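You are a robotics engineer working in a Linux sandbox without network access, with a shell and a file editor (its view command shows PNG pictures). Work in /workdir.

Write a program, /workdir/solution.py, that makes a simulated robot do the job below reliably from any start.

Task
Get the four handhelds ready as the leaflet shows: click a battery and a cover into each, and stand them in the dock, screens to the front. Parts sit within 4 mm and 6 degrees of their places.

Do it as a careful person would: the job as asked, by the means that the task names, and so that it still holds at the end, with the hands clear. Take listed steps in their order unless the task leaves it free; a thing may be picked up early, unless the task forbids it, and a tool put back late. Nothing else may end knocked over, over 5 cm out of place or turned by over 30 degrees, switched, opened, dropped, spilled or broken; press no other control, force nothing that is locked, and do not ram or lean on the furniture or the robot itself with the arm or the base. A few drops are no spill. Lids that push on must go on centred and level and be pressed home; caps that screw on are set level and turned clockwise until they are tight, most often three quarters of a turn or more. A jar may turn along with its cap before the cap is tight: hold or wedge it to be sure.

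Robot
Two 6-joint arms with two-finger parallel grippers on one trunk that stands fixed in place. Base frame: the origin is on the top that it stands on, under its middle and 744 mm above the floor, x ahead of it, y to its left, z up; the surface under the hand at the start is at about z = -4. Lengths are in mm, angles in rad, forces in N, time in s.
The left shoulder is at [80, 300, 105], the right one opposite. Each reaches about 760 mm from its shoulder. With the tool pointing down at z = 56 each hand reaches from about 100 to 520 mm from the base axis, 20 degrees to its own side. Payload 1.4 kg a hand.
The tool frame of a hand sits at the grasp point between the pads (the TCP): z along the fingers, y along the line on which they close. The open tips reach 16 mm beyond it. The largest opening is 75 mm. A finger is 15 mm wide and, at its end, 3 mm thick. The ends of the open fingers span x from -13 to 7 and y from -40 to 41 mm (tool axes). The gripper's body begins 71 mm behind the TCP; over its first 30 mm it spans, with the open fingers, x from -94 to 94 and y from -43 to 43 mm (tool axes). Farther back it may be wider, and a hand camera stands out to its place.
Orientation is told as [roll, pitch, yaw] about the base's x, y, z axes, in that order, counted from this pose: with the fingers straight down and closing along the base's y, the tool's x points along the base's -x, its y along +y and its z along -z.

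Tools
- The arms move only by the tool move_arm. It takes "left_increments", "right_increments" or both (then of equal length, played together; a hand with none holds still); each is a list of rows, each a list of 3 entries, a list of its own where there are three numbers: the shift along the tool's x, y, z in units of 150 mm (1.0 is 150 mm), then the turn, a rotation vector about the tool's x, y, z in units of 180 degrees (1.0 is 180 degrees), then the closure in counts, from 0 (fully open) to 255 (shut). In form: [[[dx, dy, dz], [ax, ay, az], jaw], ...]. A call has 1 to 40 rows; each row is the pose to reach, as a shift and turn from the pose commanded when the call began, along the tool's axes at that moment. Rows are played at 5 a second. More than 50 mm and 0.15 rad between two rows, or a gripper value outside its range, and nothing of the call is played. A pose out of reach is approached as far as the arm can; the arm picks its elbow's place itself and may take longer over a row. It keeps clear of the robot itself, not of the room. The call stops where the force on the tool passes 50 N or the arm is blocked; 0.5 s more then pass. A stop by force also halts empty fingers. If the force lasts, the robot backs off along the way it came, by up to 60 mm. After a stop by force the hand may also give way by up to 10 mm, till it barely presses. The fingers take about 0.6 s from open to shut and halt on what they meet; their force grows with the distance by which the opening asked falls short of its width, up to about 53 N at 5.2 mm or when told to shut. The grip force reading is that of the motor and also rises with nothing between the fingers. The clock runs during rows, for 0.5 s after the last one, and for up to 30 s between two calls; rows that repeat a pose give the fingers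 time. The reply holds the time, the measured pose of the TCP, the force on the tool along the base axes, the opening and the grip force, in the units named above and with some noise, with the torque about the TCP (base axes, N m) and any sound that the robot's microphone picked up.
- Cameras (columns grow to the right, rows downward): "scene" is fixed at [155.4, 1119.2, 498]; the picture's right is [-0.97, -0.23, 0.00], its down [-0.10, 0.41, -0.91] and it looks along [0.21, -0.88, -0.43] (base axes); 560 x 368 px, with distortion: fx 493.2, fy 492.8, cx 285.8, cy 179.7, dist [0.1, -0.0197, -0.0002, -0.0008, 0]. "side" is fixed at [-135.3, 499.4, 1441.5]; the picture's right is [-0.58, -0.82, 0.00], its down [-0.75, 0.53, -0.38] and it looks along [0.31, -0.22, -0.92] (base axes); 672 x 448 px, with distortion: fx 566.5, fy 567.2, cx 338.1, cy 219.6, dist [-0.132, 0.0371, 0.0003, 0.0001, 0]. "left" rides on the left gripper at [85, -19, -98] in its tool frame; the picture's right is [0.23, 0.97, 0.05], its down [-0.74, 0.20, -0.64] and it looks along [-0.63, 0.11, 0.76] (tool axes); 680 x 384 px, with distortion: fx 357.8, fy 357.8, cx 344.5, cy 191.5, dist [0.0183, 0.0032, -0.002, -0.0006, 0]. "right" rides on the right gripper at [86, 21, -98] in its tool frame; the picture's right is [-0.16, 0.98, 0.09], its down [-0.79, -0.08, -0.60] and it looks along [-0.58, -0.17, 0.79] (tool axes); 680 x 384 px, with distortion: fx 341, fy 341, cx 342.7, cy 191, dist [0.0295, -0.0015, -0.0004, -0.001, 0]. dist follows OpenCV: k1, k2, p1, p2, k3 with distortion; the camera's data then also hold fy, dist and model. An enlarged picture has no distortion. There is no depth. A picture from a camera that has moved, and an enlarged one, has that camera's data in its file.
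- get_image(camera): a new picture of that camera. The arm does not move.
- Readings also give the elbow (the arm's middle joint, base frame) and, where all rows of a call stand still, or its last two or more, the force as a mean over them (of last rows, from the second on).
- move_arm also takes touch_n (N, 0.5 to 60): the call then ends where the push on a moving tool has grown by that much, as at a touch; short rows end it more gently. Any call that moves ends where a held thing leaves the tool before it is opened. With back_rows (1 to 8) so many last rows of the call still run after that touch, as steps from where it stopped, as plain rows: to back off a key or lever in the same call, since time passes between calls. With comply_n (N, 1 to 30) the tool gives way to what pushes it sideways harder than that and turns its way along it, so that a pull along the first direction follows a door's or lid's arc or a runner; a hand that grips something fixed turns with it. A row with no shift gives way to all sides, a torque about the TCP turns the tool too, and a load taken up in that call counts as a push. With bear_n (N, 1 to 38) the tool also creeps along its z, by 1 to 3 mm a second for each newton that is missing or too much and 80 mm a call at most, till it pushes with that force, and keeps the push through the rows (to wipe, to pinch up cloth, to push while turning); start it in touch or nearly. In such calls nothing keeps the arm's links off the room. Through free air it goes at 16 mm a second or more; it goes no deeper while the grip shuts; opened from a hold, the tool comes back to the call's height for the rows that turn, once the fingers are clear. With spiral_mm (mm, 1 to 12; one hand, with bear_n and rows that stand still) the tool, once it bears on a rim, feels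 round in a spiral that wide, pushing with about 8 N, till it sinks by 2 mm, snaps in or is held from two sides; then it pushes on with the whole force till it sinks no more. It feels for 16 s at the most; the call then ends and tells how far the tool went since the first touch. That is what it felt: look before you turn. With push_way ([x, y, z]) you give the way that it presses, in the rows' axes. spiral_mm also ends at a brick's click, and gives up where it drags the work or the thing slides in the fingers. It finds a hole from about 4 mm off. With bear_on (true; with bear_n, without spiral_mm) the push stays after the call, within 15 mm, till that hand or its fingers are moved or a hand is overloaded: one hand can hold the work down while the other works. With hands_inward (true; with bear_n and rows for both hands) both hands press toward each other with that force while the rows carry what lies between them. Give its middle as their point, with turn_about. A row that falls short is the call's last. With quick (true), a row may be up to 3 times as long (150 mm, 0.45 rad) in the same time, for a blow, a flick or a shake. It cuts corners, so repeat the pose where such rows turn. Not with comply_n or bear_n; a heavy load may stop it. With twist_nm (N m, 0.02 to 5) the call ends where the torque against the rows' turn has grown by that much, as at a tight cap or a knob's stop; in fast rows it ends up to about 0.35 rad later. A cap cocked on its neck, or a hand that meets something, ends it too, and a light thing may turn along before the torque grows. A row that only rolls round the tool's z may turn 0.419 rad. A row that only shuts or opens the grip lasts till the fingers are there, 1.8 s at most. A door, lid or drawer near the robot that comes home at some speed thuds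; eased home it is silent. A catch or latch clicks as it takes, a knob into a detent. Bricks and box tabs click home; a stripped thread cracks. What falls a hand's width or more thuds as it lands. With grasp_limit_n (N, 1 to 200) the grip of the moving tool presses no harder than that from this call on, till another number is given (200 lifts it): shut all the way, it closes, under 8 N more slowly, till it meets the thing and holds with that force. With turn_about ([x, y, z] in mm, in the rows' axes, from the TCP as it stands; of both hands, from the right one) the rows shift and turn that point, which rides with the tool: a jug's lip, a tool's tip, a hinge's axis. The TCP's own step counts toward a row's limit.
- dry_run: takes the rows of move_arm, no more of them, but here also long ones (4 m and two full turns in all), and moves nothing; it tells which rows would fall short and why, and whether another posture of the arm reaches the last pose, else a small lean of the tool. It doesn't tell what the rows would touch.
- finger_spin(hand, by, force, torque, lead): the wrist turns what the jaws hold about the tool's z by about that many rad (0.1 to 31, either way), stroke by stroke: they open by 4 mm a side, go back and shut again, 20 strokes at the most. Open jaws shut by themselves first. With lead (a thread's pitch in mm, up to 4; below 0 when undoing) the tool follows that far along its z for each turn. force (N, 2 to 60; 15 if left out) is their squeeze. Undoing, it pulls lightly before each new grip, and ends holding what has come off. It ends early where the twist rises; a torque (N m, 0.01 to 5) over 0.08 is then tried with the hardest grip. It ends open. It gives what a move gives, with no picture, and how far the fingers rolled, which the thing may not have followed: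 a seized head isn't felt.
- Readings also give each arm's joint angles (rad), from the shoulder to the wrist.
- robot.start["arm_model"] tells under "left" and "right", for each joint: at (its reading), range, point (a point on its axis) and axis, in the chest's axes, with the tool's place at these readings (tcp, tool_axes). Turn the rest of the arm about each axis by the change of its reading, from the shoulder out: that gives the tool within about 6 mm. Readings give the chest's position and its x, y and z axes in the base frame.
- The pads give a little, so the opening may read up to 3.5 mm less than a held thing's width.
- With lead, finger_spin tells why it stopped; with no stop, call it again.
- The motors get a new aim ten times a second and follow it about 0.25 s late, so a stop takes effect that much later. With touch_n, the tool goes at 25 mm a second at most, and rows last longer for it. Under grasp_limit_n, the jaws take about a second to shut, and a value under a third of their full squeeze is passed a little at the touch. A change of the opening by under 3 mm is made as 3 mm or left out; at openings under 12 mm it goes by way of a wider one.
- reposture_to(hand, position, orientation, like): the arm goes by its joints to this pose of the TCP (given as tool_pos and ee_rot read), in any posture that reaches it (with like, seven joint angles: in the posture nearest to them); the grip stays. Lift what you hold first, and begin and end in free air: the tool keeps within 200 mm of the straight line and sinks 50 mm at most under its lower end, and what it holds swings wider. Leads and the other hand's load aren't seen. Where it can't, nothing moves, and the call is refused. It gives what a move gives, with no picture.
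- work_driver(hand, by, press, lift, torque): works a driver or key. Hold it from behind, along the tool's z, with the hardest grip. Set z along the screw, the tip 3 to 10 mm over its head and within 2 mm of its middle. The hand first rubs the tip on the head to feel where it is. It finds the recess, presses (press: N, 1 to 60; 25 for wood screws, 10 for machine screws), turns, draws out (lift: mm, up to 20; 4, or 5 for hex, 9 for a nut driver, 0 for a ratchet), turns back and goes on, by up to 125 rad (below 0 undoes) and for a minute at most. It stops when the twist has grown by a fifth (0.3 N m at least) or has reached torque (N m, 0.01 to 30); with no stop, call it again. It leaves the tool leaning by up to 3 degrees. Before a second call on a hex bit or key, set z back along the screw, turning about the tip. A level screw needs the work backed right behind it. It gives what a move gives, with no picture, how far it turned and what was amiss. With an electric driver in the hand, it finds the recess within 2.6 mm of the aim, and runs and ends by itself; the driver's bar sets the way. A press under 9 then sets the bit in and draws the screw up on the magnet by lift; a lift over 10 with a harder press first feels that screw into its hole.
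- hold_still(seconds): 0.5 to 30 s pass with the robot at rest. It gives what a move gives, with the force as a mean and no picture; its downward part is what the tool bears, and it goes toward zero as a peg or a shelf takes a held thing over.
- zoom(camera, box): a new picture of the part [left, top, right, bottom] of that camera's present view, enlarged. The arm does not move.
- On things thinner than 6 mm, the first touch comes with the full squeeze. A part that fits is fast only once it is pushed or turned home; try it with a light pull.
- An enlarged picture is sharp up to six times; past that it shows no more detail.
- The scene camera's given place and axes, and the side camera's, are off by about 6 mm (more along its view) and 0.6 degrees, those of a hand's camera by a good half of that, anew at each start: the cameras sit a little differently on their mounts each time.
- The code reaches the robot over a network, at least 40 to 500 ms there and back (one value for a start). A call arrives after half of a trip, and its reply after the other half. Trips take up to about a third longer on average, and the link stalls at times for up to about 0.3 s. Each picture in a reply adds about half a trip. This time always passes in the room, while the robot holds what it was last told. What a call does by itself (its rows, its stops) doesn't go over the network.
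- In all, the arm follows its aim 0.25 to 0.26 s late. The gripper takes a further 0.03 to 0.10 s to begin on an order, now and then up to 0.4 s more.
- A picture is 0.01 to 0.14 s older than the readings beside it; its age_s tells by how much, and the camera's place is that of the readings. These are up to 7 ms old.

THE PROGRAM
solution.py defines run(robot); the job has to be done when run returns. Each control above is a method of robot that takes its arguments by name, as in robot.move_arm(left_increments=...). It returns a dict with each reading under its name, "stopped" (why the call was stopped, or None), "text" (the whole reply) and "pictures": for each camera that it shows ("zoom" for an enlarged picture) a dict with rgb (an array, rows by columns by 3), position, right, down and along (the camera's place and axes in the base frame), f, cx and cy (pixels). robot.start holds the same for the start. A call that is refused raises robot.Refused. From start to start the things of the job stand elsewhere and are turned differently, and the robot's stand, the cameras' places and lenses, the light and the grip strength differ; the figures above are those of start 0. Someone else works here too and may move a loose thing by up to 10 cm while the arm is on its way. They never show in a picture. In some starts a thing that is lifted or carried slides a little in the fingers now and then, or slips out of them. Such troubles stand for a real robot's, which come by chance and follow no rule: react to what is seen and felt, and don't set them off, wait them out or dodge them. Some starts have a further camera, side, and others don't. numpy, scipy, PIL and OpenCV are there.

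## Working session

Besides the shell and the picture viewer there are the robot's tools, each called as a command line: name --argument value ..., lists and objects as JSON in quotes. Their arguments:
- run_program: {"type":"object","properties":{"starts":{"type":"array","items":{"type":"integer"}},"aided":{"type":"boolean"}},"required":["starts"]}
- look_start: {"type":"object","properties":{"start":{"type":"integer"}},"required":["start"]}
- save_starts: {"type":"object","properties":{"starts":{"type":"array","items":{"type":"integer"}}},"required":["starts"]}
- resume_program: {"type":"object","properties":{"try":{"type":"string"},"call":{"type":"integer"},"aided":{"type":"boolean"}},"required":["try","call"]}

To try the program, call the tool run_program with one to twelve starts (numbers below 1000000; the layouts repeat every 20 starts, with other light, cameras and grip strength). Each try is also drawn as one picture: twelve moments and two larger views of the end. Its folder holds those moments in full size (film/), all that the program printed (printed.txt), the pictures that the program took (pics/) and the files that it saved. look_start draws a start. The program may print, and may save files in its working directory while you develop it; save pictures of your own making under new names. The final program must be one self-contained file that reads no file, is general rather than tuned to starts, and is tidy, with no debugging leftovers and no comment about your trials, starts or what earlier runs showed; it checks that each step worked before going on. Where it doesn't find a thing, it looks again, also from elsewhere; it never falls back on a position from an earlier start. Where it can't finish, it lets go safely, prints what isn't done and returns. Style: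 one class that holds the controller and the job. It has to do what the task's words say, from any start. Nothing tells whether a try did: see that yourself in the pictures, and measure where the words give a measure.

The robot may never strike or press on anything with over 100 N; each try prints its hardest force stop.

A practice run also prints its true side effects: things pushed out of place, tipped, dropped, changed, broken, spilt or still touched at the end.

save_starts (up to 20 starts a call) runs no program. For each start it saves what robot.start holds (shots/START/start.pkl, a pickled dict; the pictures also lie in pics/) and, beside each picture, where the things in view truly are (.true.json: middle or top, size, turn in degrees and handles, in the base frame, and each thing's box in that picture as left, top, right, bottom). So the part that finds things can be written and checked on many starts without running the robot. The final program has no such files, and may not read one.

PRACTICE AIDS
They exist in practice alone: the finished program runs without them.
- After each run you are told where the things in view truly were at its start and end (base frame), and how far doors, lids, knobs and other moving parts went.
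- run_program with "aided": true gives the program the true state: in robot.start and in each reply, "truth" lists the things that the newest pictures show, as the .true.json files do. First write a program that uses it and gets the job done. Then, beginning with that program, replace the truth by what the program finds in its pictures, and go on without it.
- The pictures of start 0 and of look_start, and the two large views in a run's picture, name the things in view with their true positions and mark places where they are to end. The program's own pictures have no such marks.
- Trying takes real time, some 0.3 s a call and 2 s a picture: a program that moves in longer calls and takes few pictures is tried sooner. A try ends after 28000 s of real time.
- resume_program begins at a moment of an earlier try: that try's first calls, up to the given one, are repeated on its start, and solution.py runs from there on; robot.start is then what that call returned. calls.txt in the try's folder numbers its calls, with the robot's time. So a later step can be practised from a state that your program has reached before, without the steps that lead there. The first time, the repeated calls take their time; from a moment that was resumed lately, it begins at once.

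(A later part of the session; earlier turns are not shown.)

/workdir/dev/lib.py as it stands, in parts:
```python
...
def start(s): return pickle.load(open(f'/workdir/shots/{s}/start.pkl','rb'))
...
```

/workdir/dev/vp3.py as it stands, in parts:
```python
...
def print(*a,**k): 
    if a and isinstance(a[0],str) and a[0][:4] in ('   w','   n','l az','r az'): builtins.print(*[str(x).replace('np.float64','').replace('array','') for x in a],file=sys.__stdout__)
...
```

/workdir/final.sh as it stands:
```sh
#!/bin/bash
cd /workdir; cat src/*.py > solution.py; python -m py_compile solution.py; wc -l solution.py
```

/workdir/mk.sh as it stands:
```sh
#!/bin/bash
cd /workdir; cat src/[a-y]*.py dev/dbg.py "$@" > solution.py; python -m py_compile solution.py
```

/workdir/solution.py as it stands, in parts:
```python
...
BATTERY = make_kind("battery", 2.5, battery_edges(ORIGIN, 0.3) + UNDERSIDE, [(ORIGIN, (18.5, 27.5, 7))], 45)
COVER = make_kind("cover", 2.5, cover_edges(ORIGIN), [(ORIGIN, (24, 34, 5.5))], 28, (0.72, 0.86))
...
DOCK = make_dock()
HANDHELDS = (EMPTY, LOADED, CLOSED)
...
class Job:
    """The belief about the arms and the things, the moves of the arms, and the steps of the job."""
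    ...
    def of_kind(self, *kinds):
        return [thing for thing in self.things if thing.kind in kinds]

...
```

```bash
cd /workdir; sed -n 1300,1560p solution.py
```

```text
        """The efforts to come down on poses of a thing, by pose, hand and grasp."""
        table = np.empty((len(poses), 2, len(grasps)))
        for h, hand in enumerate(self.hands):
            around = self.surroundings(hand, but, alone=True)
            for (p, pose), (g, grasp) in itertools.product(enumerate(poses), enumerate(grasps)):
                tool = self.at(pose, grasp)
                table[p, h, g] = np.inf if slack(hand.arm, self.joints(hand, HOVER @ tool)) < 2 else (
                    grasp.price + self.effort(hand, tool, grasp.width * self.scale + 2 * room, around))
        return table

    def wide_enough(self, hand, tool, width, thing):
        """An opening that leaves the fingers as much room towards a thing as towards its neighbours."""
        around, q = self.surroundings(hand, [thing], alone=True), self.joints(hand, tool)
        rooms = (2.5,) if self.misgiving(hand, tool) > 5 else (2.5, 3.5, 5)
        return width + 2 * max(rooms, key=lambda room: min(
            room, self.clearance(self.balls(hand, q, width + 2 * room), around)[0] + 1) + room / 100)

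    def grip(self, hand, thing, grasp):
        """Shut the fingers, and check by their opening that they have the thing."""
        width = grasp.width * self.scale
        self.set_opening(hand, 0, grasp_limit_n=200 if thing.kind in HANDHELDS else 35)
        if not width - 4.5 < hand.opening < width + 2.5:
            self.set_opening(hand, width + 8)
            raise RuntimeError(f"the fingers missed a {thing.kind.name}")
        hand.width, hand.grasp = width, SimpleNamespace(frame=ORIGIN, price=0.0, width=grasp.width)
        held = squared(inverse(self.tool(hand)) @ self.where(thing))
        across = np.abs(held[1, :3])
        self.put(thing, self.tool(hand) @ held, hand, spread(1.5 - 1.3 * across, 0.4 + 1.1 * across))

    def release(self, hand, thing):
        opening = self.wide_enough(hand, self.tool(hand), hand.width, thing)
        self.put(thing, self.where(thing), None, spread(2, 2))
        thing.fresh, thing.wedged = True, False
        self.set_opening(hand, opening)

    def lies_flat(self, thing):
        return lean(self.where(thing)) < 2 and self.where(thing)[2, 3] < self.floor.value[0] + thing.kind.half[2] + 3

    def pick(self, hand, thing, grasp):
        self.ask_opening(hand, self.wide_enough(hand, self.at(thing.value, grasp), grasp.width * self.scale, thing))
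        self.hover(hand, [thing], HOVER @ self.at(thing.value, grasp), self.at(thing.value, grasp))
        self.reach(hand, shift(z=23 if thing.kind in HANDHELDS else 15) @ self.at(thing.value, grasp), 1.2)
        self.confirm(hand, thing)
        self.reach(hand, self.at(thing.value, grasp), 1.2)
        if self.lies_flat(thing):
            self.vacated.append((thing.kind, self.on(thing.value, shift(z=-thing.kind.half[2]))))
        self.grip(hand, thing, grasp)
        for host in self.of_kind(EMPTY, LOADED):
            if gap(host.value, self.where(thing))[0] < 25:
                self.try_lift(thing, host)
        self.line(hand, HOVER @ self.tool(hand))

    def try_lift(self, part, host):
        """Lift a part a little off a handheld, and put it back if the handheld comes along."""
        hand, place, rest = part.holder, self.tool(part.holder), host.value
        self.line(hand, shift(z=14) @ place, 5)
        if host not in self.look(hand).found or not self.lies_flat(host):
            self.line(hand, place, 5)
            self.release(hand, part)
            self.put(host, rest, None, spread(2, 2))
            part.wedged = host.fresh = True
            self.line(hand, shift(z=30) @ self.tool(hand))
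            self.confirm(hand, part, host)
            raise RuntimeError(f"a {part.kind.name} is wedged in its seat")

    def free_spots(self, kind):
        """Poses in which a thing can be laid down, each with its price: plain places near where both hands
        reach well, and places that things of its kind were taken from."""
        boxes = self.solids(thing for thing in self.things + self.lost if not thing.holder) + FIXTURES
        places = [lying(x, y, self.floor.value[0] - 3.5, yaw)
                  for x, y, yaw in itertools.product(range(70, 380, 12), range(-210, 211, 30), range(0, 180, 30))]
        prices = [max(self.rough(place, kind.half), 12) + gap(shift(140), place)[0] / 10 for place in places]
        chosen = []
        for most, group in ((20, [(places[k], prices[k] / 3 - 4) for k in np.argsort(prices)[:400] if prices[k] < 50]),
                            (25, [(place, 2.5) for other, place in self.vacated if other is kind])):
            for place, price in group:
                if len(chosen) < most and all(np.greater(gap(place, other), (25, 1)).any() for other, _ in chosen):
                    body = apply(place, (LATTICE + (0, 0, 1)) * kind.half)
                    if all(distances(body, frame, half).min() > 10 for frame, half in boxes):
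                        chosen.append((place, price))
        heights = kind.half[2], max(frame[2, 3] + half[2] for frame, half in kind.solids)
        return [(self.on(place, lying(0, 0, height, yaw) @ face), price)
                for place, price in chosen for yaw in (0, 180) for face, height in zip(FACES, heights)]

    def lay_down(self, thing, spot):
        """Leave a held thing at a free spot, and see that it lies there."""
        hand = thing.holder
        self.hover(hand, [thing], HOVER @ spot @ inverse(thing.value), spot @ inverse(thing.value))
        self.reach(hand, shift(z=8) @ spot @ inverse(thing.value), 2.0)
        self.line(hand, shift(z=-1) @ spot @ inverse(thing.value), 4)
        self.release(hand, thing)
        self.line(hand, HOVER @ self.tool(hand))
        self.confirm(hand, thing)

    def meeting(self, thing, grasp):
        """A pose of a held thing at which the other hand can take it with a grasp, or None."""
        hands = thing.holder, self.other(thing.holder)
        arounds = [self.surroundings(hand, [thing], alone=True) for hand in hands]
        back = inverse(scaled(grasp.frame, self.scale))

        def framed(place):
            return shift(*place[:3]) @ turn(x=90 * hands[0].side) @ turn(*place[3:5]) @ turn(z=place[5])

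        def cost(place):
            frame = framed(place)
            tools = frame @ back @ inverse(thing.value), frame @ grasp.hold
            joints = [(h, self.joints(hands[h], shift(*frame[:3, 2] * away) @ tools[h]))
                      for h, away in ((0, 0), (1, 0), (0, -50), (1, 50))]
            spare = min(slack(hands[h].arm, q) for h, q in joints)
            if spare < 6:
                return 1000 - spare
            balls = [self.balls(hands[h], q, 75, self.load(hands[h])) for h, q in joints]
            room = np.min([self.clearance(some, arounds[h]) for some, (h, _) in zip(balls, joints)], axis=0)
            room = min(*(room - (20, 15, 0)), 5 * (apart(balls[0][-len(balls[1]):], balls[1]) - 7))
            if room < 0:
                return 500 - room
            return 200 / spare + 60 / (room + 10) + place[2] / 25 + sum(map(self.misgiving, hands, tools))

        value, place = self.descend(cost, (290, 0, 190, 0, 0, 0), (120, 160, 90, 45, 45, 180))
        return framed(place) @ back if value < 400 else None

    def hand_over(self, thing, pose, grasp):
        """Pass a thing to the other hand, which takes it from the opposite side."""
        giver = thing.holder
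        taker = self.other(giver)
        away = shift(*(self.on(pose, grasp.frame)[:3, 2] * 50))
        self.park(taker)
        self.travel(giver, pose @ inverse(thing.value))
        self.look(giver)
        self.ask_opening(taker, 75)
        self.travel(taker, away @ self.at(self.where(thing), grasp), self.at(self.where(thing), grasp))
        for share in (0.55, 0):
            self.look(taker)
            self.reach(taker, scaled(away, share) @ self.at(self.where(thing), grasp), 1.2)
        self.grip(taker, thing, grasp)
        taker.retreat, giver.retreat = None, inverse(away) @ self.tool(giver)
        self.set_opening(giver, 75)
        self.line(giver, giver.retreat)
        self.look(giver)
        self.look(taker)
        self.park(giver)

    def deliver(self, things, goals):
        """Do the next move towards one of the things at each goal: a pick, a last move, a pass to the other
        hand, which turns the grasp over, or a rest on the table, after which either hand can grasp anew.
        A thing that has fallen on its side is first let go aslant on the table, so that it comes to lie flat."""
        things = sorted(things, key=lambda thing: (not thing.holder, sideways(thing.value)))
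        kind, holder = things[0].kind, things[0].holder
        grasps, free = kind.grasps, self.free_spots(kind)
        if sideways(things[0].value):
            goals, grasps, lift = [], kind.side_grasps, shift(z=kind.half @ (0.7, 0, -0.3))
            free = [(lift @ spot @ turn(y=slant), price + lean(spot) / 60)
                    for spot, price in free for slant in (45, -45)]
        spots, new = [spot for spot, _ in free], np.zeros(len(grasps))
        if holder:
            holder.grasp.hold, grasps, new = inverse(things[0].value), grasps + [holder.grasp], np.append(new, np.inf)
        picking = self.efforts([self.where(thing) for thing in things], grasps) + new
        laying = self.efforts(spots, grasps) + np.reshape([price for _, price in free], (-1, 1, 1))
        if holder:
            picking[0] = np.inf
            picking[0, int(holder.side < 0), -1] = -1000
        if not goals:
            spot, h, g = least(laying + picking[0])
            return self.lay_down(things[0], spots[spot]) if holder else self.pick(self.hands[h], things[0], grasps[g])
        ending = np.array([self.efforts(goal.poses, grasps, goal.hosts) for goal in goals])
        onward, sides = ending.min(1), [(grasp.frame @ grasp.hold)[2, 2] for grasp in grasps]
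        for _ in range(4):
            passing = (onward + new)[:, ::-1, None] + np.where(np.outer(sides, sides) < 0, 40, np.inf)
            resting = laying + (laying + onward[:, None] + new).min((2, 3), keepdims=True) + 20
            onward = np.min([onward, passing.min(3), resting.min(1, initial=np.inf)], axis=0)
        total = picking[:, None] + onward
        pairs = zip(*linear_sum_assignment(np.minimum(total.min((2, 3)), 500)))
        t, k = min(pairs, key=lambda pair: total[pair].min() + 100 * self.lies_flat(things[pair[0]]))
        if holder and total[t, k].min() > 0:
            return self.deliver(things, [])
        h, g = least(total[t, k])
        if not holder:
            return self.pick(self.hands[h], things[t], grasps[g])
        if ending[k, :, h, g].min() < total[t, k, h, g] + 1001:
            return goals[k].finish(things[t], ending[k, :, h, g].argmin())
        for other in np.argsort(passing[k, h, g])[:6]:
            if passing[k, h, g, other] < resting[k, :, h, g].min(initial=500):
                pose = self.meeting(things[t], grasps[other])
                if pose is not None:
                    return self.hand_over(things[t], pose, grasps[other])
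        return self.lay_down(things[t], spots[least(resting[k, :, h, g])[0]])

    # ------------------------------------------------------------ batteries and covers

    def seats(self, host, stage):
        """The poses that a part may have in a handheld."""
        return [self.on(host.value, stage.seat) @ turn(z=yaw) for yaw in stage.yaws]

    def nearest_seat(self, part, host, stage):
        return min(self.seats(host, stage), key=lambda seat: gap(seat, self.where(part))[1])

    def misfit(self, part, host, stage):
        """How far a part is from its seat: sideways and upward in mm, and in degrees."""
        miss = between(self.nearest_seat(part, host, stage), self.where(part))
        return np.array([math.hypot(*miss[:2]), miss[2], math.degrees(np.linalg.norm(miss[3:]))])

    def fit_next(self, stage):
        """Do the next move towards a part of this stage in every handheld. One that didn't click in is set anew."""
        for host in self.of_kind(stage.after):
            if not host.firm:
                host.kind = stage.before
                if not any(inside(part.value[:3, 3], self.solids([host], 5)) for part in self.of_kind(stage.part)):
                    self.things.append(self.new_thing(stage.part, self.seats(host, stage)[0]))
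        parts, hosts = self.of_kind(stage.part), self.of_kind(stage.before)
        askew, self.askew = self.askew, None
        if not any(part.holder for part in parts):
            if not hosts:
                return self.stages.remove(stage)
            for part, host in itertools.product(parts, hosts):
                if part is not askew and (self.misfit(part, host, stage) / (3 if part.wedged else 1) < ON_SEAT).all():
                    return self.press(part, host, stage)
        return self.deliver(parts, [
            SimpleNamespace(poses=self.seats(host, stage), hosts=[host],
                            finish=lambda part, yaw, host=host: self.insert(part, host, stage, yaw)) for host in hosts])

    def insert(self, part, host, stage, yaw):
        """Line a held part up with its seat and leave it lying on it."""
        hand = part.holder

        def above(height):
            return self.seats(host, stage)[yaw] @ shift(z=height) @ inverse(part.value)

        self.hover(hand, [part, host], above(36), above(0))
        for attempt in range(8):
            self.reach(hand, above(12), 0.8)
            self.confirm(hand, part, host)
            if (self.misfit(part, host, stage) < (1.1 + attempt / 5, 16, 2)).all():
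                for _ in range(2):  # into touch, for a part that falls onto the rim may bounce off
                    self.line(hand, above(3.5), 3)
                self.look(hand)
                if (self.misfit(part, host, stage) < (1.8, 8, 3)).all():
                    break
                self.try_lift(part, host)
        else:
            raise RuntimeError(f"a {part.kind.name} didn't get onto its seat")
        self.release(hand, part)
        self.loosen(host, JOSTLE)
        self.line(hand, shift(z=30) @ self.tool(hand))
        self.confirm(hand, part, host)

    def press(self, part, host, stage):
        """Press with the fingertips on the middle of a part that lies on its seat, until it clicks."""
        ways = PRESSES[part.kind.name]
        _, h, way = least(self.efforts([part.value], ways, [part, host], -8))
        hand = self.hands[h]
        self.ask_opening(hand, 65)
        self.hover(hand, [part], *(shift(z=height) @ self.at(part.value, ways[way]) for height in (22, 0, -30)))
        self.ask_opening(hand, 14)
        self.reach(hand, shift(z=3) @ self.at(part.value, ways[way]), 1.5, 6)
        down, depth, heard = np.r_[-self.tool(hand)[2, :3], 0, 0, 0], 0, self.clicks
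        while self.clicks == heard and depth < 60 and np.linalg.norm(hand.force) < 43:
            step = 4 if hand.force[2] < 26 else 2
            depth += step
            if self.command(hand, np.linspace(0 * down, step * down, 3)[1:]):
                break
        self.command(hand, np.linspace(0 * down, -(depth + 5) * down, 5)[1:])
```

```bash
cd /workdir; sed -n 1560,1790p solution.py; cat dev/e5.py
```

```text
        self.command(hand, np.linspace(0 * down, -(depth + 5) * down, 5)[1:])
        self.loosen(host, JOSTLE)
        fitted = sum(HANDHELDS.index(thing.kind) for thing in self.of_kind(*HANDHELDS))
        if self.clicks > min(heard, fitted):  # a part in a handheld that was found anew may have clicked before
            self.forget(part)
            host.kind, host.firm = stage.after, True
            self.failures, self.moves = [], 0
        else:
            self.put(part, part.value, None, spread(2, 2))
            self.askew, part.fresh = part, True
        self.ask_opening(hand, 65)
        self.line(hand, shift(z=25) @ self.tool(hand), 7)
        self.confirm(hand, host)
        if self.askew:
            raise RuntimeError(f"a {part.kind.name} didn't click in")

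    # ------------------------------------------------------------ the dock

    def pockets(self):
        """The poses of handhelds that stand in the dock."""
        return [self.on(dock.value, mouth @ STANDING) for dock in self.of_kind(DOCK) for mouth in MOUTHS]

    def off_pocket(self, thing, k):
        """How far a handheld's foot is from the bottom of a pocket: across, upward and to the rear."""
        foot = (0, -CLOSED.half[1] * self.scale, 0)
        return np.abs(apply(inverse(self.pockets()[k]) @ self.where(thing), foot) - foot)

    def docked(self, thing):
        return not thing.holder and any(
            (self.off_pocket(thing, k) < (5, 4, 6)).all() and gap(thing.value, pocket)[1] < 8
            for k, pocket in enumerate(self.pockets()))

    def dock_next(self):
        """Do the next move towards all handhelds standing in the dock."""
        handhelds = self.of_kind(CLOSED)
        self.deliver([thing for thing in handhelds if not self.docked(thing)], [
            SimpleNamespace(poses=[pocket], hosts=[], finish=lambda thing, _, k=k: self.stand(thing, k))
            for k, pocket in enumerate(self.pockets())
            if all(thing.holder or gap(pocket, thing.value)[0] > 50 for thing in handhelds + self.lost)])

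    def viewpoint(self, hand, points, way, distance, avoid=()):
        """A free pose from which a hand's camera sees some points, about from a direction and a distance,
        and clear of the balls to avoid; or None."""
        around, middle = self.surroundings(hand, alone=not avoid), np.mean(points, axis=0)
        around.arm = np.concatenate([around.arm, *avoid])
        screens = self.solids(thing for thing in self.of_kind(CLOSED) if self.docked(thing))

        def posed(place):
            tool = turn(*place[:2]) @ turn(z=place[2]) @ DOWN
            tool[:3, 3] = middle - apply(tool @ hand.camera.value, np.r_[place[3:5], 1] * place[5])
            return tool

        def cost(place):
            tool = posed(place)
            q, eye = self.joints(hand, tool), (tool @ hand.camera.value)[:3, 3]
            spare = slack(hand.arm, q)
            if spare < 5:
                return 1000 - spare
            rays = np.linspace(eye, points, 12)[:-1].reshape(-1, 3)
            things, arms, fence = self.clearance(self.balls(hand, q, 75), around)
            room = min(things - 25, arms - 30, fence, apart(np.c_[rays, np.zeros(len(rays))], around.arm) - 3)
            if room < 0:
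                return 500 - room
            fingers = [(tool @ shift(-18, y, -28), np.array([23, 8, 45])) for y in (44, -44)]
            aside = 1 - (eye - middle) @ way / np.linalg.norm(eye - middle)
            return (abs(place[5] - distance) / 20 + 60 * aside ** 2 + 30 / spare + max(0, 60 - arms) / 6
                    + 5 * hidden(eye, points, screens + fingers, 2).sum() + self.misgiving(hand, tool) / 4)

        value, place = self.descend(cost, (0, 0, 0, 0, -0.1, 310), (65, 65, 180, 0.45, 0.15, 130))
        return posed(place) if value < 400 else None

    def stand(self, thing, k):
        """Lower a handheld into a pocket of the dock while the other hand's camera watches."""
        hand, (dock,) = thing.holder, self.of_kind(DOCK)
        watcher = self.other(hand)

        def above(height, nod=0):
            return self.pockets()[k] @ shift(0, height - 43, -0.5) @ turn(x=nod) @ shift(y=43) @ inverse(thing.value)

        def within(*limits):
            self.loosen(thing, spread(1.0, 0.3))
            view = self.look(watcher)
            seen = thing in view.found or thing in self.look(hand).found
            return seen and (self.off_pocket(thing, k) < limits).all()

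        self.park(watcher)
        self.travel(hand, above(60), above(0))
        self.look(hand)
        mouth = self.on(dock.value, MOUTHS[k])
        post = self.viewpoint(watcher, apply(mouth, [(x, -15, z) for x in (-30, 30) for z in (0, 50)]),
                              mouth[:3, :3] @ (0, -0.8, 0.6), 180,
                              [self.balls(hand, self.joints(hand, above(0) @ shift(z=z)), 75) for z in (0, -55)])
        if post is not None:
            self.ask_opening(watcher, 75)
            self.travel(watcher, post)
            if self.confirm(watcher, dock):
                raise RuntimeError("the dock can't be seen")
        else:
            watcher = hand
        for attempt in range(8):
            self.reach(hand, above(38), 1.0, 6)
            if within(1.3 + attempt / 5, 48, 1.3 + attempt / 5):
                self.line(hand, above(14), 5)
                if within(4, 22, 4):
                    break
        else:
            raise RuntimeError("a handheld didn't get into its pocket")
        self.line(hand, above(-4, 2), 5)
        if not within(4, 9, 4):
            raise RuntimeError("a handheld didn't get to the bottom of its pocket")
        self.release(hand, thing)
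        hand.retreat = self.tool(hand) @ shift(z=-55)
        self.line(hand, hand.retreat)
        if self.confirm(watcher, thing):
            self.lose(thing, "can't be seen in its pocket")
        if not self.docked(thing):
            raise RuntimeError("a handheld doesn't stand right")
        self.failures, self.moves = [], 0

    # ------------------------------------------------------------ the job

    def missing(self):
        """The names of the things that the job needs and whose places aren't known."""
        empty, loaded, closed, batteries, covers, docks = (
            len(self.of_kind(kind)) for kind in (*HANDHELDS, BATTERY, COVER, DOCK))
        lacks = {"the dock": docks < 1, "a handheld": empty + loaded + closed < 4, "a battery": batteries < empty,
                 "a cover": covers < empty + loaded}
        return [name for name in lacks if lacks[name]]

    def search(self):
        """Look for what is missing: around the place where it was last seen, and then all over the table."""
        spots = [] if self.last_seen is None else [
            self.last_seen[:2] + radius * self.random.normal(size=2) for radius in (0, 0, 50, 80)]
        spots += [np.add(spot, self.random.uniform(-50, 50, 2)) for spot in TOUR * 2]
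        for x, y in spots:
            for hand in sorted(self.hands, key=lambda hand: -hand.side * y)[:1 + (abs(y) < 200)]:
                with contextlib.suppress(RuntimeError):
                    view = self.glance(hand, shift(x, y, self.floor.value[0]), self.random.uniform(230, 350))
                    if view.hunches and self.missing():
                        self.glance(hand, self.in_room(view, max(view.hunches, key=merit).pose), 170)
                if not self.missing():
                    return
        raise LookupError(f"{' and '.join(self.missing())} can't be found")

    def glance(self, hand, place, distance):
        """Search the view of a place, taken from above it and somewhat towards its z."""
        way = EYE[2] + 0.7 * place[:3, 2] + 0.3 * self.random.normal(size=3)
        post = self.viewpoint(hand, [place[:3, 3]], way / np.linalg.norm(way), distance)
        if post is None:
            raise RuntimeError("there is no free view")
        self.park(self.other(hand))
        self.ask_opening(hand, 75)
        self.travel(hand, post)
        view = self.look(hand)
        self.scan(view, True)
        return view

    def back_off(self):
        """Bring the hands back into free air after a step was broken off."""
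        for hand in self.hands:
            if hand.retreat is not None and gap(self.tool(hand), hand.retreat)[0] > 10:
                self.line(hand, hand.retreat, 8)

    def undone(self):
        """What is still to be done, in words."""
        counts = {f"lack their {stage.part.name}": len(self.of_kind(stage.after, CLOSED)) for stage in self.stages}
        counts["aren't in the dock"] = sum(map(self.docked, self.of_kind(CLOSED)))
        return [f"{4 - count} of the handhelds {lack}" for lack, count in counts.items() if count < 4]

    def work(self):
        """Go on with the job from whatever state it is in."""
        self.back_off()
        if not self.calibrated:
            self.survey()
            self.fences = self.outline((*HANDHELDS, BATTERY, COVER), 420), self.outline((*HANDHELDS, COVER, DOCK), 200)
        elif self.stages and len(self.failures) in (7, 14):  # the belief itself may be wrong
            self.leave()
            self.survey()
        while self.stages or self.undone():
            self.moves += 1
            if self.moves % 12 == 0:
                raise RuntimeError("the last moves have led nowhere")
            if not self.missing():
                self.lost = []
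            if self.missing() and not any(map(self.load, self.hands)):
                self.search()
            elif self.stages:
                self.fit_next(self.stages[0])
            else:
                self.dock_next()
                if not self.undone():
                    self.glance(self.hands[0], self.pockets()[1] @ FACE_UP, 300)  # a last look at the full dock

    def leave(self):
        """Lay down what the hands hold and bring them to rest."""
        self.back_off()
        for load in filter(None, map(self.load, self.hands)):
            self.deliver([load], [])
        for hand in self.random.permutation(self.hands):
            self.park(hand)

    def persist(self, action, tries):
        """Take an action up again after each setback, unless too many come in a row."""
        self.failures = []
        for _ in range(60):
            try:
                action()
                break
            except (RuntimeError, ValueError, LookupError, self.robot.Refused) as why:
                print(f"Setback: {why}.")
                self.failures.append({hand.name: hand.aim for hand in self.hands})
                if len(self.failures) >= tries or isinstance(why, LookupError):
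                    break

    def run(self):
        self.persist(self.work, 20)
        self.persist(self.leave, 5)
        print(f"Not done: {'; '.join(self.undone())}." if self.undone() else "All four handhelds stand in the dock.")


def run(robot):
    Job(robot).run()
def exp(s):
    import io
    out=io.StringIO()
    try:
        with contextlib.redirect_stdout(out):
            try: s.run()
            finally: show(s)
    finally:
        t=out.getvalue(); open('trace.txt','w').write(t)
        print('\n'.join(l[:110] for l in t.split('\n') if l.startswith(('Setback','Not done','All four','NOVIEW')) or 'heard' in l and 'snap' not in l)[-900:])
```

```bash
cd /workdir/dev; export OMP_NUM_THREADS=1 OPENBLAS_NUM_THREADS=1; cat sim.py | head -80; cat dbg.py; ls -t e*.py | head -3; cat e10.py
```

```text
# planner only: ideal arms, no pictures
from lib import *
exec(open('/workdir/dev/dbg.py').read())
import io,contextlib
EXTRA=json.load(open('/workdir/dev/leaf.json')) if os.path.exists('/workdir/dev/leaf.json') else {}
class Ideal:
    class Refused(Exception): pass
    def __init__(s,n):
        s.start=start(n%40); s.log=[]; s.r={k:v for k,v in s.start.items() if k!='pictures'}; s.r['text']='heard: snap'; s.r['stopped']=None; s.least=999; s.T=truth(n)
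        s.leaf=([t for t in s.T if t['name']=='leaflet']+[EXTRA.get(str(n%20))])[0]
    def move_arm(s,**kw):
        s.log.append(0); s.r=dict(s.r)
        for h in s.job.hands:
            rows=kw.get(h.name+'_increments')
            if not rows: continue
            T0=Job.reading(s.r,h); prev=T0; assert len(rows)<=40
            for row in rows:
                T=T0@nudge(np.r_[np.array(row[0])*150,np.array(row[1])*np.pi]); g=gap(prev,T); assert g[0]<50 and g[1]<8.5,g; prev=T
                if s.leaf:
                    B=s.job.balls(h,joints_of(h.arm,inverse(h.arm.foot)@T),h.opening,s.job.load(h)); L=s.leaf; a,b,c=L['size']; P=np.abs(apply(inverse(lying(*L['centre'][:2],L['centre'][2]-c/2,L['yaw'])),B[:,:3]))
                    e=np.c_[P[:,0]-a/2,(P[:,1]*c+P[:,2]*b/2-b*c/2)/math.hypot(c,b/2),P[:,2]-c]; d=(np.linalg.norm(np.maximum(e,0),axis=1)+np.minimum(e.max(1),0)-B[:,3]).min()
                    if d<s.least: s.least=d; s.when=len(s.log)
            s.r[h.name+'_tool_pos']=T[:3,3]; s.r[h.name+'_ee_rot']=Rotation.from_matrix((T@DOWN)[:3,:3]).as_euler('xyz'); s.r['clock']+=len(rows)/5+.8
            s.r[h.name+'_opening']=75-row[2]/3.4 if row[2]<255 else h.want
        return s.r
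    def hold_still(s,**k): return s.r
    def dry_run(s,**k): assert len(list(k.values())[0])<=40; return dict(text='')
class SJ(Job):
    def survey(s):
        for h in s.hands:
            for p in SURVEY: s.travel(h,s.posed(h,p))
        T=s.robot.T; s.size.value[0]=[t['size'][0]/360 for t in T if 'dock' in t['name']][0]; rng=np.random.default_rng(s.n)
        for t in T:
            k={'handheld':EMPTY,'battery':BATTERY,'battery cover':COVER,'charging dock':DOCK}.get(t['name'])
            if k: s.things.append(s.new_thing(k,tpose(t)@turn(z=rng.uniform(0,360) if s.n>=20 and k is BATTERY else 180*rng.integers(2) if s.n>=20 and k is EMPTY else 0)))
            if k is EMPTY: s.floor.value[0]=t['foot_top_z'][0]
        for h in s.hands:
            h.bias.value=np.radians(rng.normal(0,1,6)*[0,.3,.3,2,1.5,2]); h.base.value=h.base.value@shift(np.degrees(h.bias.value[3])*3.9)@turn(y=-1)
        s.fences = [s.outline((*HANDHELDS, BATTERY, COVER), 420), s.outline((*HANDHELDS, COVER, DOCK), 200)]
        R=np.full((2*int(CHART_HALF[1]/3)+1,2*int(CHART_HALF[0]/3)+1),5,np.float32)
        for k in (EMPTY,BATTERY,COVER,DOCK):
            P=np.concatenate([apply(f,LATTICE*(h+14))[:,:2] for f,h in s.solids(s.of_kind(k))]); C=cv2.boxPoints(cv2.minAreaRect(((P-CHART_MIDDLE)/3+np.array(R.shape[::-1])//2).astype(np.float32))); cv2.fillConvexPoly(R,C.astype(np.int32),60)
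        s.roughness=R; s.calibrated=True
        for h in s.hands: s.park(h)
        if s.n>=80:
            b=s.of_kind(BATTERY); b[0].value=b[0].value@shift(z=11.5)@SIDES[0]; b[1].value=b[1].value@FACE_UP
    def dock_next(s):
        if s.n>=80 and not hasattr(s,'fell'):
            s.fell=1; b=s.of_kind(CLOSED); b[0].value=b[0].value@shift(z=16)@SIDES[0]; b[2].value=b[2].value@shift(z=11)@FACE_UP
        Job.dock_next(s)
    def look(s,h): return SimpleNamespace(found=list(s.things),missed=[],hunches=[],hand=h)
    def scan(s,*a,**k): pass
    def grip(s,h,t,g): h.want=g.width*s.scale; Job.grip(s,h,t,g)
    def release(s,h,t):
        Job.release(s,h,t)
        if t.kind is not CLOSED and t.value[2,3]>s.floor.value[0]+15: t.value=shift(z=-4.5)@t.value
        if 20<lean(t.value)<70: t.value=lying(*t.value[:2,3],s.floor.value[0]+t.kind.half[2],heading(t.value))
        if t.kind is CLOSED and t.value[2,3]>60: t.value=t.value@shift(y=4)
def one(n,verbose=False):
    r=Ideal(n); job=r.job=SJ(r); job.n=n; out=io.StringIO(); t0=time.time(); res='ok'
    with contextlib.redirect_stdout(out):
        try: job.run()
        except Exception as e:
            import traceback; res=repr(e); traceback.print_exc(file=out)
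    txt='\n'.join(l for l in out.getvalue().split('\n') if not l.startswith('   '))
    if verbose: print(txt)
    print(n,res,'docked',sum(map(job.docked,job.of_kind(CLOSED))),'calls',len(r.log),'t %.0f cpu %.0f'%(r.r['clock'],time.time()-t0),'relays',txt.count('LAY_DOWN batt['),txt.count('LAY_DOWN cove['),txt.count('LAY_DOWN coveH'),'blind',txt.count('NOVIEW'),'overs',txt.count('HAND_OVER'),'setbacks',txt.count('etback'),'leaf %.0f'%r.least,getattr(r,'when',''),flush=True)
    return job
if __name__=='__main__':
    for n in sys.argv[1:]: one(int(n),len(sys.argv)==2)


import pickle
def heading(pose):
    return math.degrees(math.atan2(pose[1, 0], pose[0, 0]))


np.set_printoptions(precision=2,suppress=True,linewidth=200)
DEG=np.array([1,1,1,57.3,57.3,57.3])
class Rec:
    def __init__(s,robot): s.r=robot; s.start=robot.start; s.Refused=robot.Refused; s.log=[]; s.job=None; s.truth=robot.start.get('truth')
    def __getattr__(s,name):
        def call(**kw):
            snap=pickle.dumps({k:v for k,v in s.job.snapshot().items()}) if name=='get_image' else None
            r=getattr(s.r,name)(**kw); s.log.append((name,kw,dict(r),snap))
            if name=='dry_run' and 'short' in r['text'] and 'short' not in s.log[-2][2]['text']: print(f'   #{len(s.log)} dry',len(list(kw.values())[0]),r['text'][r['text'].find('('):][:70])
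            if r.get('truth'): s.truth=r['truth']
            return r
        return call
def _snapshot(s):
    return dict(cov=s.cov.astype(np.float32) if 0 else None,values=[u.value for u in s.unknowns],cams={h.name:s.where(h.camera) for h in s.hands},tools={h.name:s.tool(h) for h in s.hands},scale=s.scale,things=[(t.kind.name,s.where(t),t.holder and t.holder.name) for t in s.things])
Job.snapshot=_snapshot
def extra(r): return [l for l in r['text'].split('\n') if not l.startswith(('left_','right_','chest','clock','left joints','right joints','stops so far'))]
def show(job,things=None):
    for t in sorted(things or job.things,key=lambda t:t.kind.name):
        P=job.where(t); print('   ',t.kind.name,P[:3,3].round(1),round(heading(P),1),round(lean(P),1))
def run(robot):
    rec=Rec(robot)
    if 'RESUME' in globals():
        print('resume start keys',[k for k in robot.start if not k.startswith(('left','right'))],list(robot.start.get('pictures',{})))
        rec.start=dict(robot.start); rec.start.update(robot.hold_still(seconds=0.5)); rec.start['pictures']={c:robot.get_image(camera=c)['pictures'][c] for c in ('left','right')}
    job=rec.job=Job(rec)
    try: exp(job)
    finally: pickle.dump((rec.start,rec.log),open('log.pkl','wb'))
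def _name(a):
    if isinstance(a,SimpleNamespace):
        if hasattr(a,'kind'): return ('empt' if a.kind is EMPTY else a.kind.name.split()[-1][:4])+('H' if a.kind in HANDHELDS else '')+str(JOB[0].where(a)[:3,3].round().astype(int).tolist())
        if hasattr(a,'jaw'): return a.name[0].upper()
        if hasattr(a,'hold'): return 'g(%d,%d,y%d)'%(heading(a.frame),round(-math.degrees(math.atan2(-a.hold[0,2],-a.hold[2,2]))),a.frame[1,3])
        return ''
    if isinstance(a,np.ndarray) and a.shape==(4,4): return str(a[:3,3].round().astype(int).tolist()+[round(heading(a))])
    return str(a) if isinstance(a,(int,np.integer,str)) else ''
JOB=[None]
def _trace(n):
    f=getattr(Job,n)
    def g(s,*a,**k):
        JOB[0]=s; print(f'#{len(s.robot.log)} t{s.reply["clock"]:.0f}',n.upper(),*[_name(x) for x in a]); return f(s,*a,**k)
    setattr(Job,n,g)
for _n in 'pick lay_down insert press hand_over stand search'.split():
    if hasattr(Job,_n): _trace(_n)
_vp=Job.viewpoint
def _viewpoint(s,*a,**k):
    r=_vp(s,*a,**k)
    if r is None: print('NOVIEW',a[0].name)
    return r
Job.viewpoint=_viewpoint
_cmd=Job.command
def _command(s,h,steps,**k):
    try: return _cmd(s,h,steps,**k)
    finally:
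        e=extra(s.reply)
        if e or np.linalg.norm(h.force)>9: print(f'   #{len(s.robot.log)}',h.name[0],'F',h.force,'z %.1f'%s.tool(h)[2,3],'op',h.opening,*e)
Job.command=_command
_fit=fit_shape; FITS=[]
def fit_shape(view,shape,*a,**k):
    f=_fit(view,shape,*a,**k); FITS.append((shape,f)); return f
_mis=Job.misfit
def _misfit(s,*a):
    m=_mis(s,*a)
    if m[0]<15 and (m[0]>1.3 or m[2]>2.5): print('   misfit',m)
    return m
Job.misfit=_misfit
_trk=Job.track
def _track(s,view):
    JOB[0]=s; FITS.clear(); held=[(t,t.value) for t in s.things if t.holder]; _trk(s,view)
    if view.missed: print(f'   #{len(s.robot.log)} missed',*map(_name,view.missed))
    for t,v in held:
        if t not in view.found: print(f'   #{len(s.robot.log)} held not seen by',view.hand.name,[(float(round(f.score,2)),round(f.amount)) for sh,f in FITS if sh is t.kind.shape])
        elif gap(v,t.value)[0]>1.5 or gap(v,t.value)[1]>1.2: print(f'   #{len(s.robot.log)} slid',(between(v,t.value)*DEG).round(1))
    return view
Job.track=_track
_dis=Job.examine
def _examine(s,view,g):
    JOB[0]=s; k=len(view.found); FITS.clear(); _dis(s,view,g)
    if len(s.fences[0])>1 and len(view.found)>k: t=view.found[-1]; print(f'   #{len(s.robot.log)} discover',_name(t),'lean %.0f score %.2f'%(lean(t.value),max(f.score for _,f in FITS)))
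Job.examine=_examine
e10.py
e9.py
e8.py
# the check after the push is made to fail now and then
_m3=Job.misfit; RNG3=np.random.default_rng(1)
def misfit(s,part,host,stage):
    m=_m3(s,part,host,stage)
    if part.holder and m[1]<8 and int(s.robot.start['pictures']['left']['rgb'].astype(int).sum())%2 and RNG3.random()<.4: print('Setback INJECT',part.kind.name); return m+(2,0,0)
    return m
Job.misfit=misfit
```

```bash
cd /workdir/dev; export OMP_NUM_THREADS=1 OPENBLAS_NUM_THREADS=1; timeout 560 python sim.py 1 13 15 16 18 7 2>&1 | tail -12
```

```text
1 ok docked 4 calls 237 t 496 cpu 21 relays 0 0 0 blind 0 overs 4 setbacks 0 leaf 999 
13 ok docked 4 calls 239 t 512 cpu 22 relays 0 0 0 blind 0 overs 4 setbacks 0 leaf 999 
15 ok docked 4 calls 241 t 507 cpu 18 relays 0 0 0 blind 0 overs 4 setbacks 0 leaf -6 1
16 ok docked 4 calls 239 t 511 cpu 22 relays 0 0 0 blind 0 overs 4 setbacks 0 leaf 999 
18 ok docked 4 calls 237 t 525 cpu 22 relays 0 0 0 blind 0 overs 4 setbacks 0 leaf 999 
7 ok docked 4 calls 241 t 515 cpu 19 relays 0 0 0 blind 0 overs 4 setbacks 0 leaf 61 1
```

```bash
cd /workdir; cat > dev/e11.py <<'EOF'
# seven setbacks in a row, once in each of the first two stages
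_ins=Job.insert; _prs=Job.press; INJ={}
def _inject(s,stage,where):
    mode=int(s.robot.start['pictures']['left']['rgb'].astype(int).sum())%2
    if where==(mode+(stage.part is COVER))%2 and len(s.of_kind(stage.after))==2 and not INJ.get(stage.part.name):
        if len(s.failures)>=6: INJ[stage.part.name]=1
        raise RuntimeError('INJECT %s %d'%(stage.part.name,where))
def insert(s,part,host,stage,yaw):
    _inject(s,stage,0); return _ins(s,part,host,stage,yaw)
def press(s,part,host,stage):
    _inject(s,stage,1); return _prs(s,part,host,stage)
Job.insert=insert; Job.press=press
_sv=Job.survey
def survey(s):
    _sv(s); print('Setback-note: survey found',sorted((t.kind.name[-7:]+('*' if t.firm else '')) for t in s.things if t.kind in HANDHELDS),len(s.of_kind(BATTERY)),len(s.of_kind(COVER)),len(s.of_kind(DOCK)))
Job.survey=survey
EOF
sed -i 's/\[-900:\]/[-1500:]/' dev/e5.py; ./mk.sh dev/e5.py dev/e11.py; wc -l solution.py
```

```text
1889 solution.py
```

run_program --starts '[141,146]' --aided true

```text
start 141: the program ran to its end; ended at 833 s after 672 calls; force stops 0; side effects: none; picture: runs/038_start141/film.png
truly, at the start (base frame, mm): charging dock middle [481.0, 155.0, 23.0], turned -96.0 degrees; handheld middle [284.0, 241.0, 9.0], turned 92.0 degrees; handheld middle [278.0, 175.0, 9.0], turned 93.0 degrees; handheld middle [281.0, 94.0, 9.0], turned 93.0 degrees; handheld middle [285.0, 12.0, 9.0], turned -73.0 degrees; battery middle [222.0, 457.0, 5.0], turned 24.0 degrees; battery cover middle [254.0, -124.0, 3.0], turned 72.0 degrees; battery middle [254.0, 386.0, 5.0], turned 70.0 degrees; battery cover middle [266.0, -205.0, 3.0], turned -179.0 degrees; battery middle [306.0, 473.0, 5.0], turned -79.0 degrees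; battery cover middle [347.0, -134.0, 3.0], turned 0.0 degrees; battery middle [322.0, 416.0, 5.0], turned 115.0 degrees; battery cover middle [347.0, -207.0, 3.0], turned 91.0 degrees; teal t-shirt middle [305.0, -428.0, 34.0], its own corners (two of the hem, then the upper outer ends) [[292.0, -394.0, 0.0], [278.0, -418.0, 0.0], [324.0, -501.0, -1.0], [235.0, -331.0, -1.0]], the middle of its top edge [332.0, -374.0, 2.0], 19% lying open; returns basket middle [299.0, -423.0, 18.0], turned -89.0 degrees; cover tray middle [292.0, -168.0, -1.0], turned -90.0 degrees
truly, at the end (base frame, mm): charging dock middle [481.0, 155.0, 23.0], turned -96.0 degrees; handheld middle [480.0, 37.0, 87.0], turned 84.0 degrees; handheld middle [488.0, 114.0, 87.0], turned 84.0 degrees; handheld middle [496.0, 193.0, 87.0], turned 84.0 degrees; handheld middle [503.0, 271.0, 87.0], turned 84.0 degrees; battery middle [514.0, 270.0, 85.0], turned 84.0 degrees; battery cover middle [495.0, 36.0, 84.0], turned 84.0 degrees; battery middle [506.0, 192.0, 85.0], turned 84.0 degrees; battery cover middle [518.0, 269.0, 84.0], turned -96.0 degrees; battery middle [490.0, 36.0, 85.0], turned 84.0 degrees; battery middle [498.0, 113.0, 85.0], turned 84.0 degrees; battery cover middle [511.0, 192.0, 84.0], turned 84.0 degrees; teal t-shirt middle [305.0, -428.0, 34.0], its own corners (two of the hem, then the upper outer ends) [[292.0, -394.0, 0.0], [278.0, -418.0, 0.0], [324.0, -501.0, -1.0], [235.0, -331.0, -1.0]], the middle of its top edge [332.0, -374.0, 2.0], 19% lying open; battery tray middle [272.0, 432.0, 0.0], turned -73.0 degrees; returns basket middle [299.0, -423.0, 18.0], turned -89.0 degrees; cover tray middle [292.0, -168.0, -1.0], turned -90.0 degrees
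Setback-note: survey found ['battery', 'battery', 'battery', 'battery'] 4 4 1
Setback: INJECT battery 0.
Setback: INJECT battery 0.
Setback: INJECT battery 0.
Setback: INJECT battery 0.
Setback: INJECT battery 0.
Setback: INJECT battery 0.
Setback: INJECT battery 0.
Setback-note: survey found ['battery', 'battery', 'battery*', 'battery*'] 2 4 1
Setback: INJECT cover 1.
Setback: INJECT cover 1.
Setback: INJECT cover 1.
Setback: INJECT cover 1.
Setback: INJECT cover 1.
Setback: INJECT cover 1.
Setback: INJECT cover 1.
Setback-note: survey found ['battery*', 'h cover', 'h cover*', 'h cover*'] 0 1 1
All four handhelds stand in the dock.

start 146: the program ran to its end; ended at 840 s after 672 calls; force stops 0; side effects: none; picture: runs/038_start146/film.png
truly, at the start (base frame, mm): charging dock middle [410.0, 54.0, 29.0], turned -77.0 degrees; handheld middle [213.0, 201.0, 13.0], turned 90.0 degrees; handheld middle [213.0, 116.0, 13.0], turned 90.0 degrees; handheld middle [213.0, 31.0, 13.0], turned 90.0 degrees; handheld middle [213.0, -54.0, 13.0], turned -87.0 degrees; battery middle [199.0, 418.0, 9.0], turned 98.0 degrees; battery cover middle [214.0, -184.0, 8.0], turned -75.0 degrees; battery middle [193.0, 351.0, 9.0], turned -169.0 degrees; battery cover middle [218.0, -258.0, 8.0], turned 101.0 degrees; battery middle [285.0, 417.0, 9.0], turned 3.0 degrees; battery cover middle [315.0, -175.0, 8.0], turned 91.0 degrees; battery middle [288.0, 336.0, 9.0], turned 107.0 degrees; battery cover middle [322.0, -248.0, 8.0], turned -93.0 degrees; cover tray middle [267.0, -219.0, 3.0], turned -87.0 degrees; folded orange t-shirt middle [544.0, -464.0, 58.0], turned -90.0 degrees; folded orange t-shirt middle [545.0, -469.0, 37.0], turned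 -88.0 degrees
truly, at the end (base frame, mm): charging dock middle [410.0, 54.0, 29.0], turned -77.0 degrees; handheld middle [450.0, -67.0, 98.0], turned 103.0 degrees; handheld middle [412.0, 97.0, 98.0], turned 103.0 degrees; handheld middle [431.0, 16.0, 98.0], turned 103.0 degrees; handheld middle [393.0, 180.0, 98.0], turned 103.0 degrees; battery middle [442.0, 18.0, 96.0], turned 103.0 degrees; battery cover middle [466.0, -63.0, 95.0], turned -77.0 degrees; battery middle [423.0, 100.0, 96.0], turned 103.0 degrees; battery cover middle [409.0, 183.0, 95.0], turned -77.0 degrees; battery middle [404.0, 182.0, 96.0], turned 103.0 degrees; battery cover middle [447.0, 19.0, 95.0], turned 103.0 degrees; battery middle [461.0, -64.0, 96.0], turned 103.0 degrees; battery cover middle [428.0, 101.0, 95.0], turned 103.0 degrees; battery tray middle [245.0, 375.0, 3.0], turned -94.0 degrees; teal t-shirt middle [263.0, -486.0, 38.0], its own corners (two of the hem, then the upper outer ends) [[250.0, -452.0, 4.0], [237.0, -476.0, 4.0], [281.0, -559.0, 3.0], [195.0, -388.0, 3.0]], the middle of its top edge [291.0, -432.0, 5.0], 19% lying open; returns basket middle [258.0, -481.0, 20.0], turned -90.0 degrees
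Setback-note: survey found ['battery', 'battery', 'battery', 'battery'] 4 4 1
Setback: INJECT battery 0.
Setback: INJECT battery 0.
Setback: INJECT battery 0.
Setback: INJECT battery 0.
Setback: INJECT battery 0.
Setback: INJECT battery 0.
Setback: INJECT battery 0.
Setback-note: survey found ['battery', 'battery', 'battery*', 'battery*'] 2 4 1
Setback: INJECT cover 1.
Setback: INJECT cover 1.
Setback: INJECT cover 1.
Setback: INJECT cover 1.
Setback: INJECT cover 1.
Setback: INJECT cover 1.
Setback: INJECT cover 1.
Setback-note: survey found ['battery*', 'h cover', 'h cover*', 'h cover*'] 0 1 1
All four handhelds stand in the dock.
```

```bash
cd /workdir; ./final.sh; grep -E "PRESS|snap|click|note|STAND" runs/038_start141/trace.txt | cut -c1-130; awk '{printf "%s %s %s| ", $1,$3,$5}' /tmp/sv_stress.txt
```

```text
1781 solution.py
Setback-note: survey found ['battery', 'battery', 'battery', 'battery'] 4 4 1
#79 t103 PRESS batt[270, 94, 29] emptH[270, 94, 13] 
   #87 l F [ 2.  -0.1 19. ] z 45.3 op 14.0 heard: snap
#111 t134 PRESS batt[267, 175, 29] emptH[267, 174, 12] 
   #120 l F [-0.2 -3.4 21.6] z 44.4 op 14.0 heard: snap
Setback-note: survey found ['battery', 'battery', 'battery*', 'battery*'] 2 4 1
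#222 t282 PRESS batt[276, 11, 29] emptH[276, 11, 13] 
   #232 l F [ 2.8  0.3 19.6] z 44.4 op 14.0 heard: snap
#256 t326 PRESS batt[278, 240, 28] emptH[278, 240, 12] 
   #264 l F [-1.5 -3.4 18.5] z 43.7 op 13.7 heard: snap
#291 t363 PRESS cove[276, 11, 28] battH[276, 11, 11] 
   #301 l F [ 1.6  1.5 17. ] z 46.3 op 13.7 heard: snap
#333 t410 PRESS cove[274, 94, 28] battH[274, 94, 12] 
   #344 l F [ 1.6 -0.6 23.9] z 45.8 op 15.8 heard: snap
Setback-note: survey found ['battery*', 'h cover', 'h cover*', 'h cover*'] 0 1 1
#424 t502 PRESS cove[281, 236, 29] battH[281, 236, 13] 
   #434 l F [-1.7 -1.9 24.9] z 45.2 op 14.4 heard: snap
#459 t568 PRESS cove[275, 171, 28] battH[275, 171, 11] 
   #466 l F [-0.3 -3.9 20.8] z 46.9 op 13.7 heard: snap
#497 t620 STAND coveH[346, -53, 152] 0
#543 t681 STAND coveH[377, 22, 210] 3
#593 t741 STAND coveH[385, -3, 196] 1
#648 t803 STAND coveH[255, -57, 102] 2
1 13 0.7| 13 13 0.7| 15 13 1.6| 6 13 0.8| 15 13 1.8| 2 13 1.1| 3 13 1.0| 6 13 0.8| 7 13 1.8| 8 12 0.7| 100 13 0.6| 50 13 0.8| 52 13 1.4| 54 13 1.0| 41 13 1.1| 45 13 1.0| 49 13 0.6| 51 13 1.8| 53 13 1.0| 54 13 0.9| 56 13 1.3| 57 13 1.4| 58 13 1.4| 59 13 0.9| 56 13 1.1| 59 13 1.5| 60 13 1.0| 61 13 1.0| 62 13 1.5| 63 13 0.6| 64 13 0.6| 65 13 1.8| 66 13 0.7| 67 13 1.5| 68 13 0.8| 69 13 1.0| 140 13 1.3| 141 13 0.8| 142 13 0.6| 143 13 0.6| 
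```

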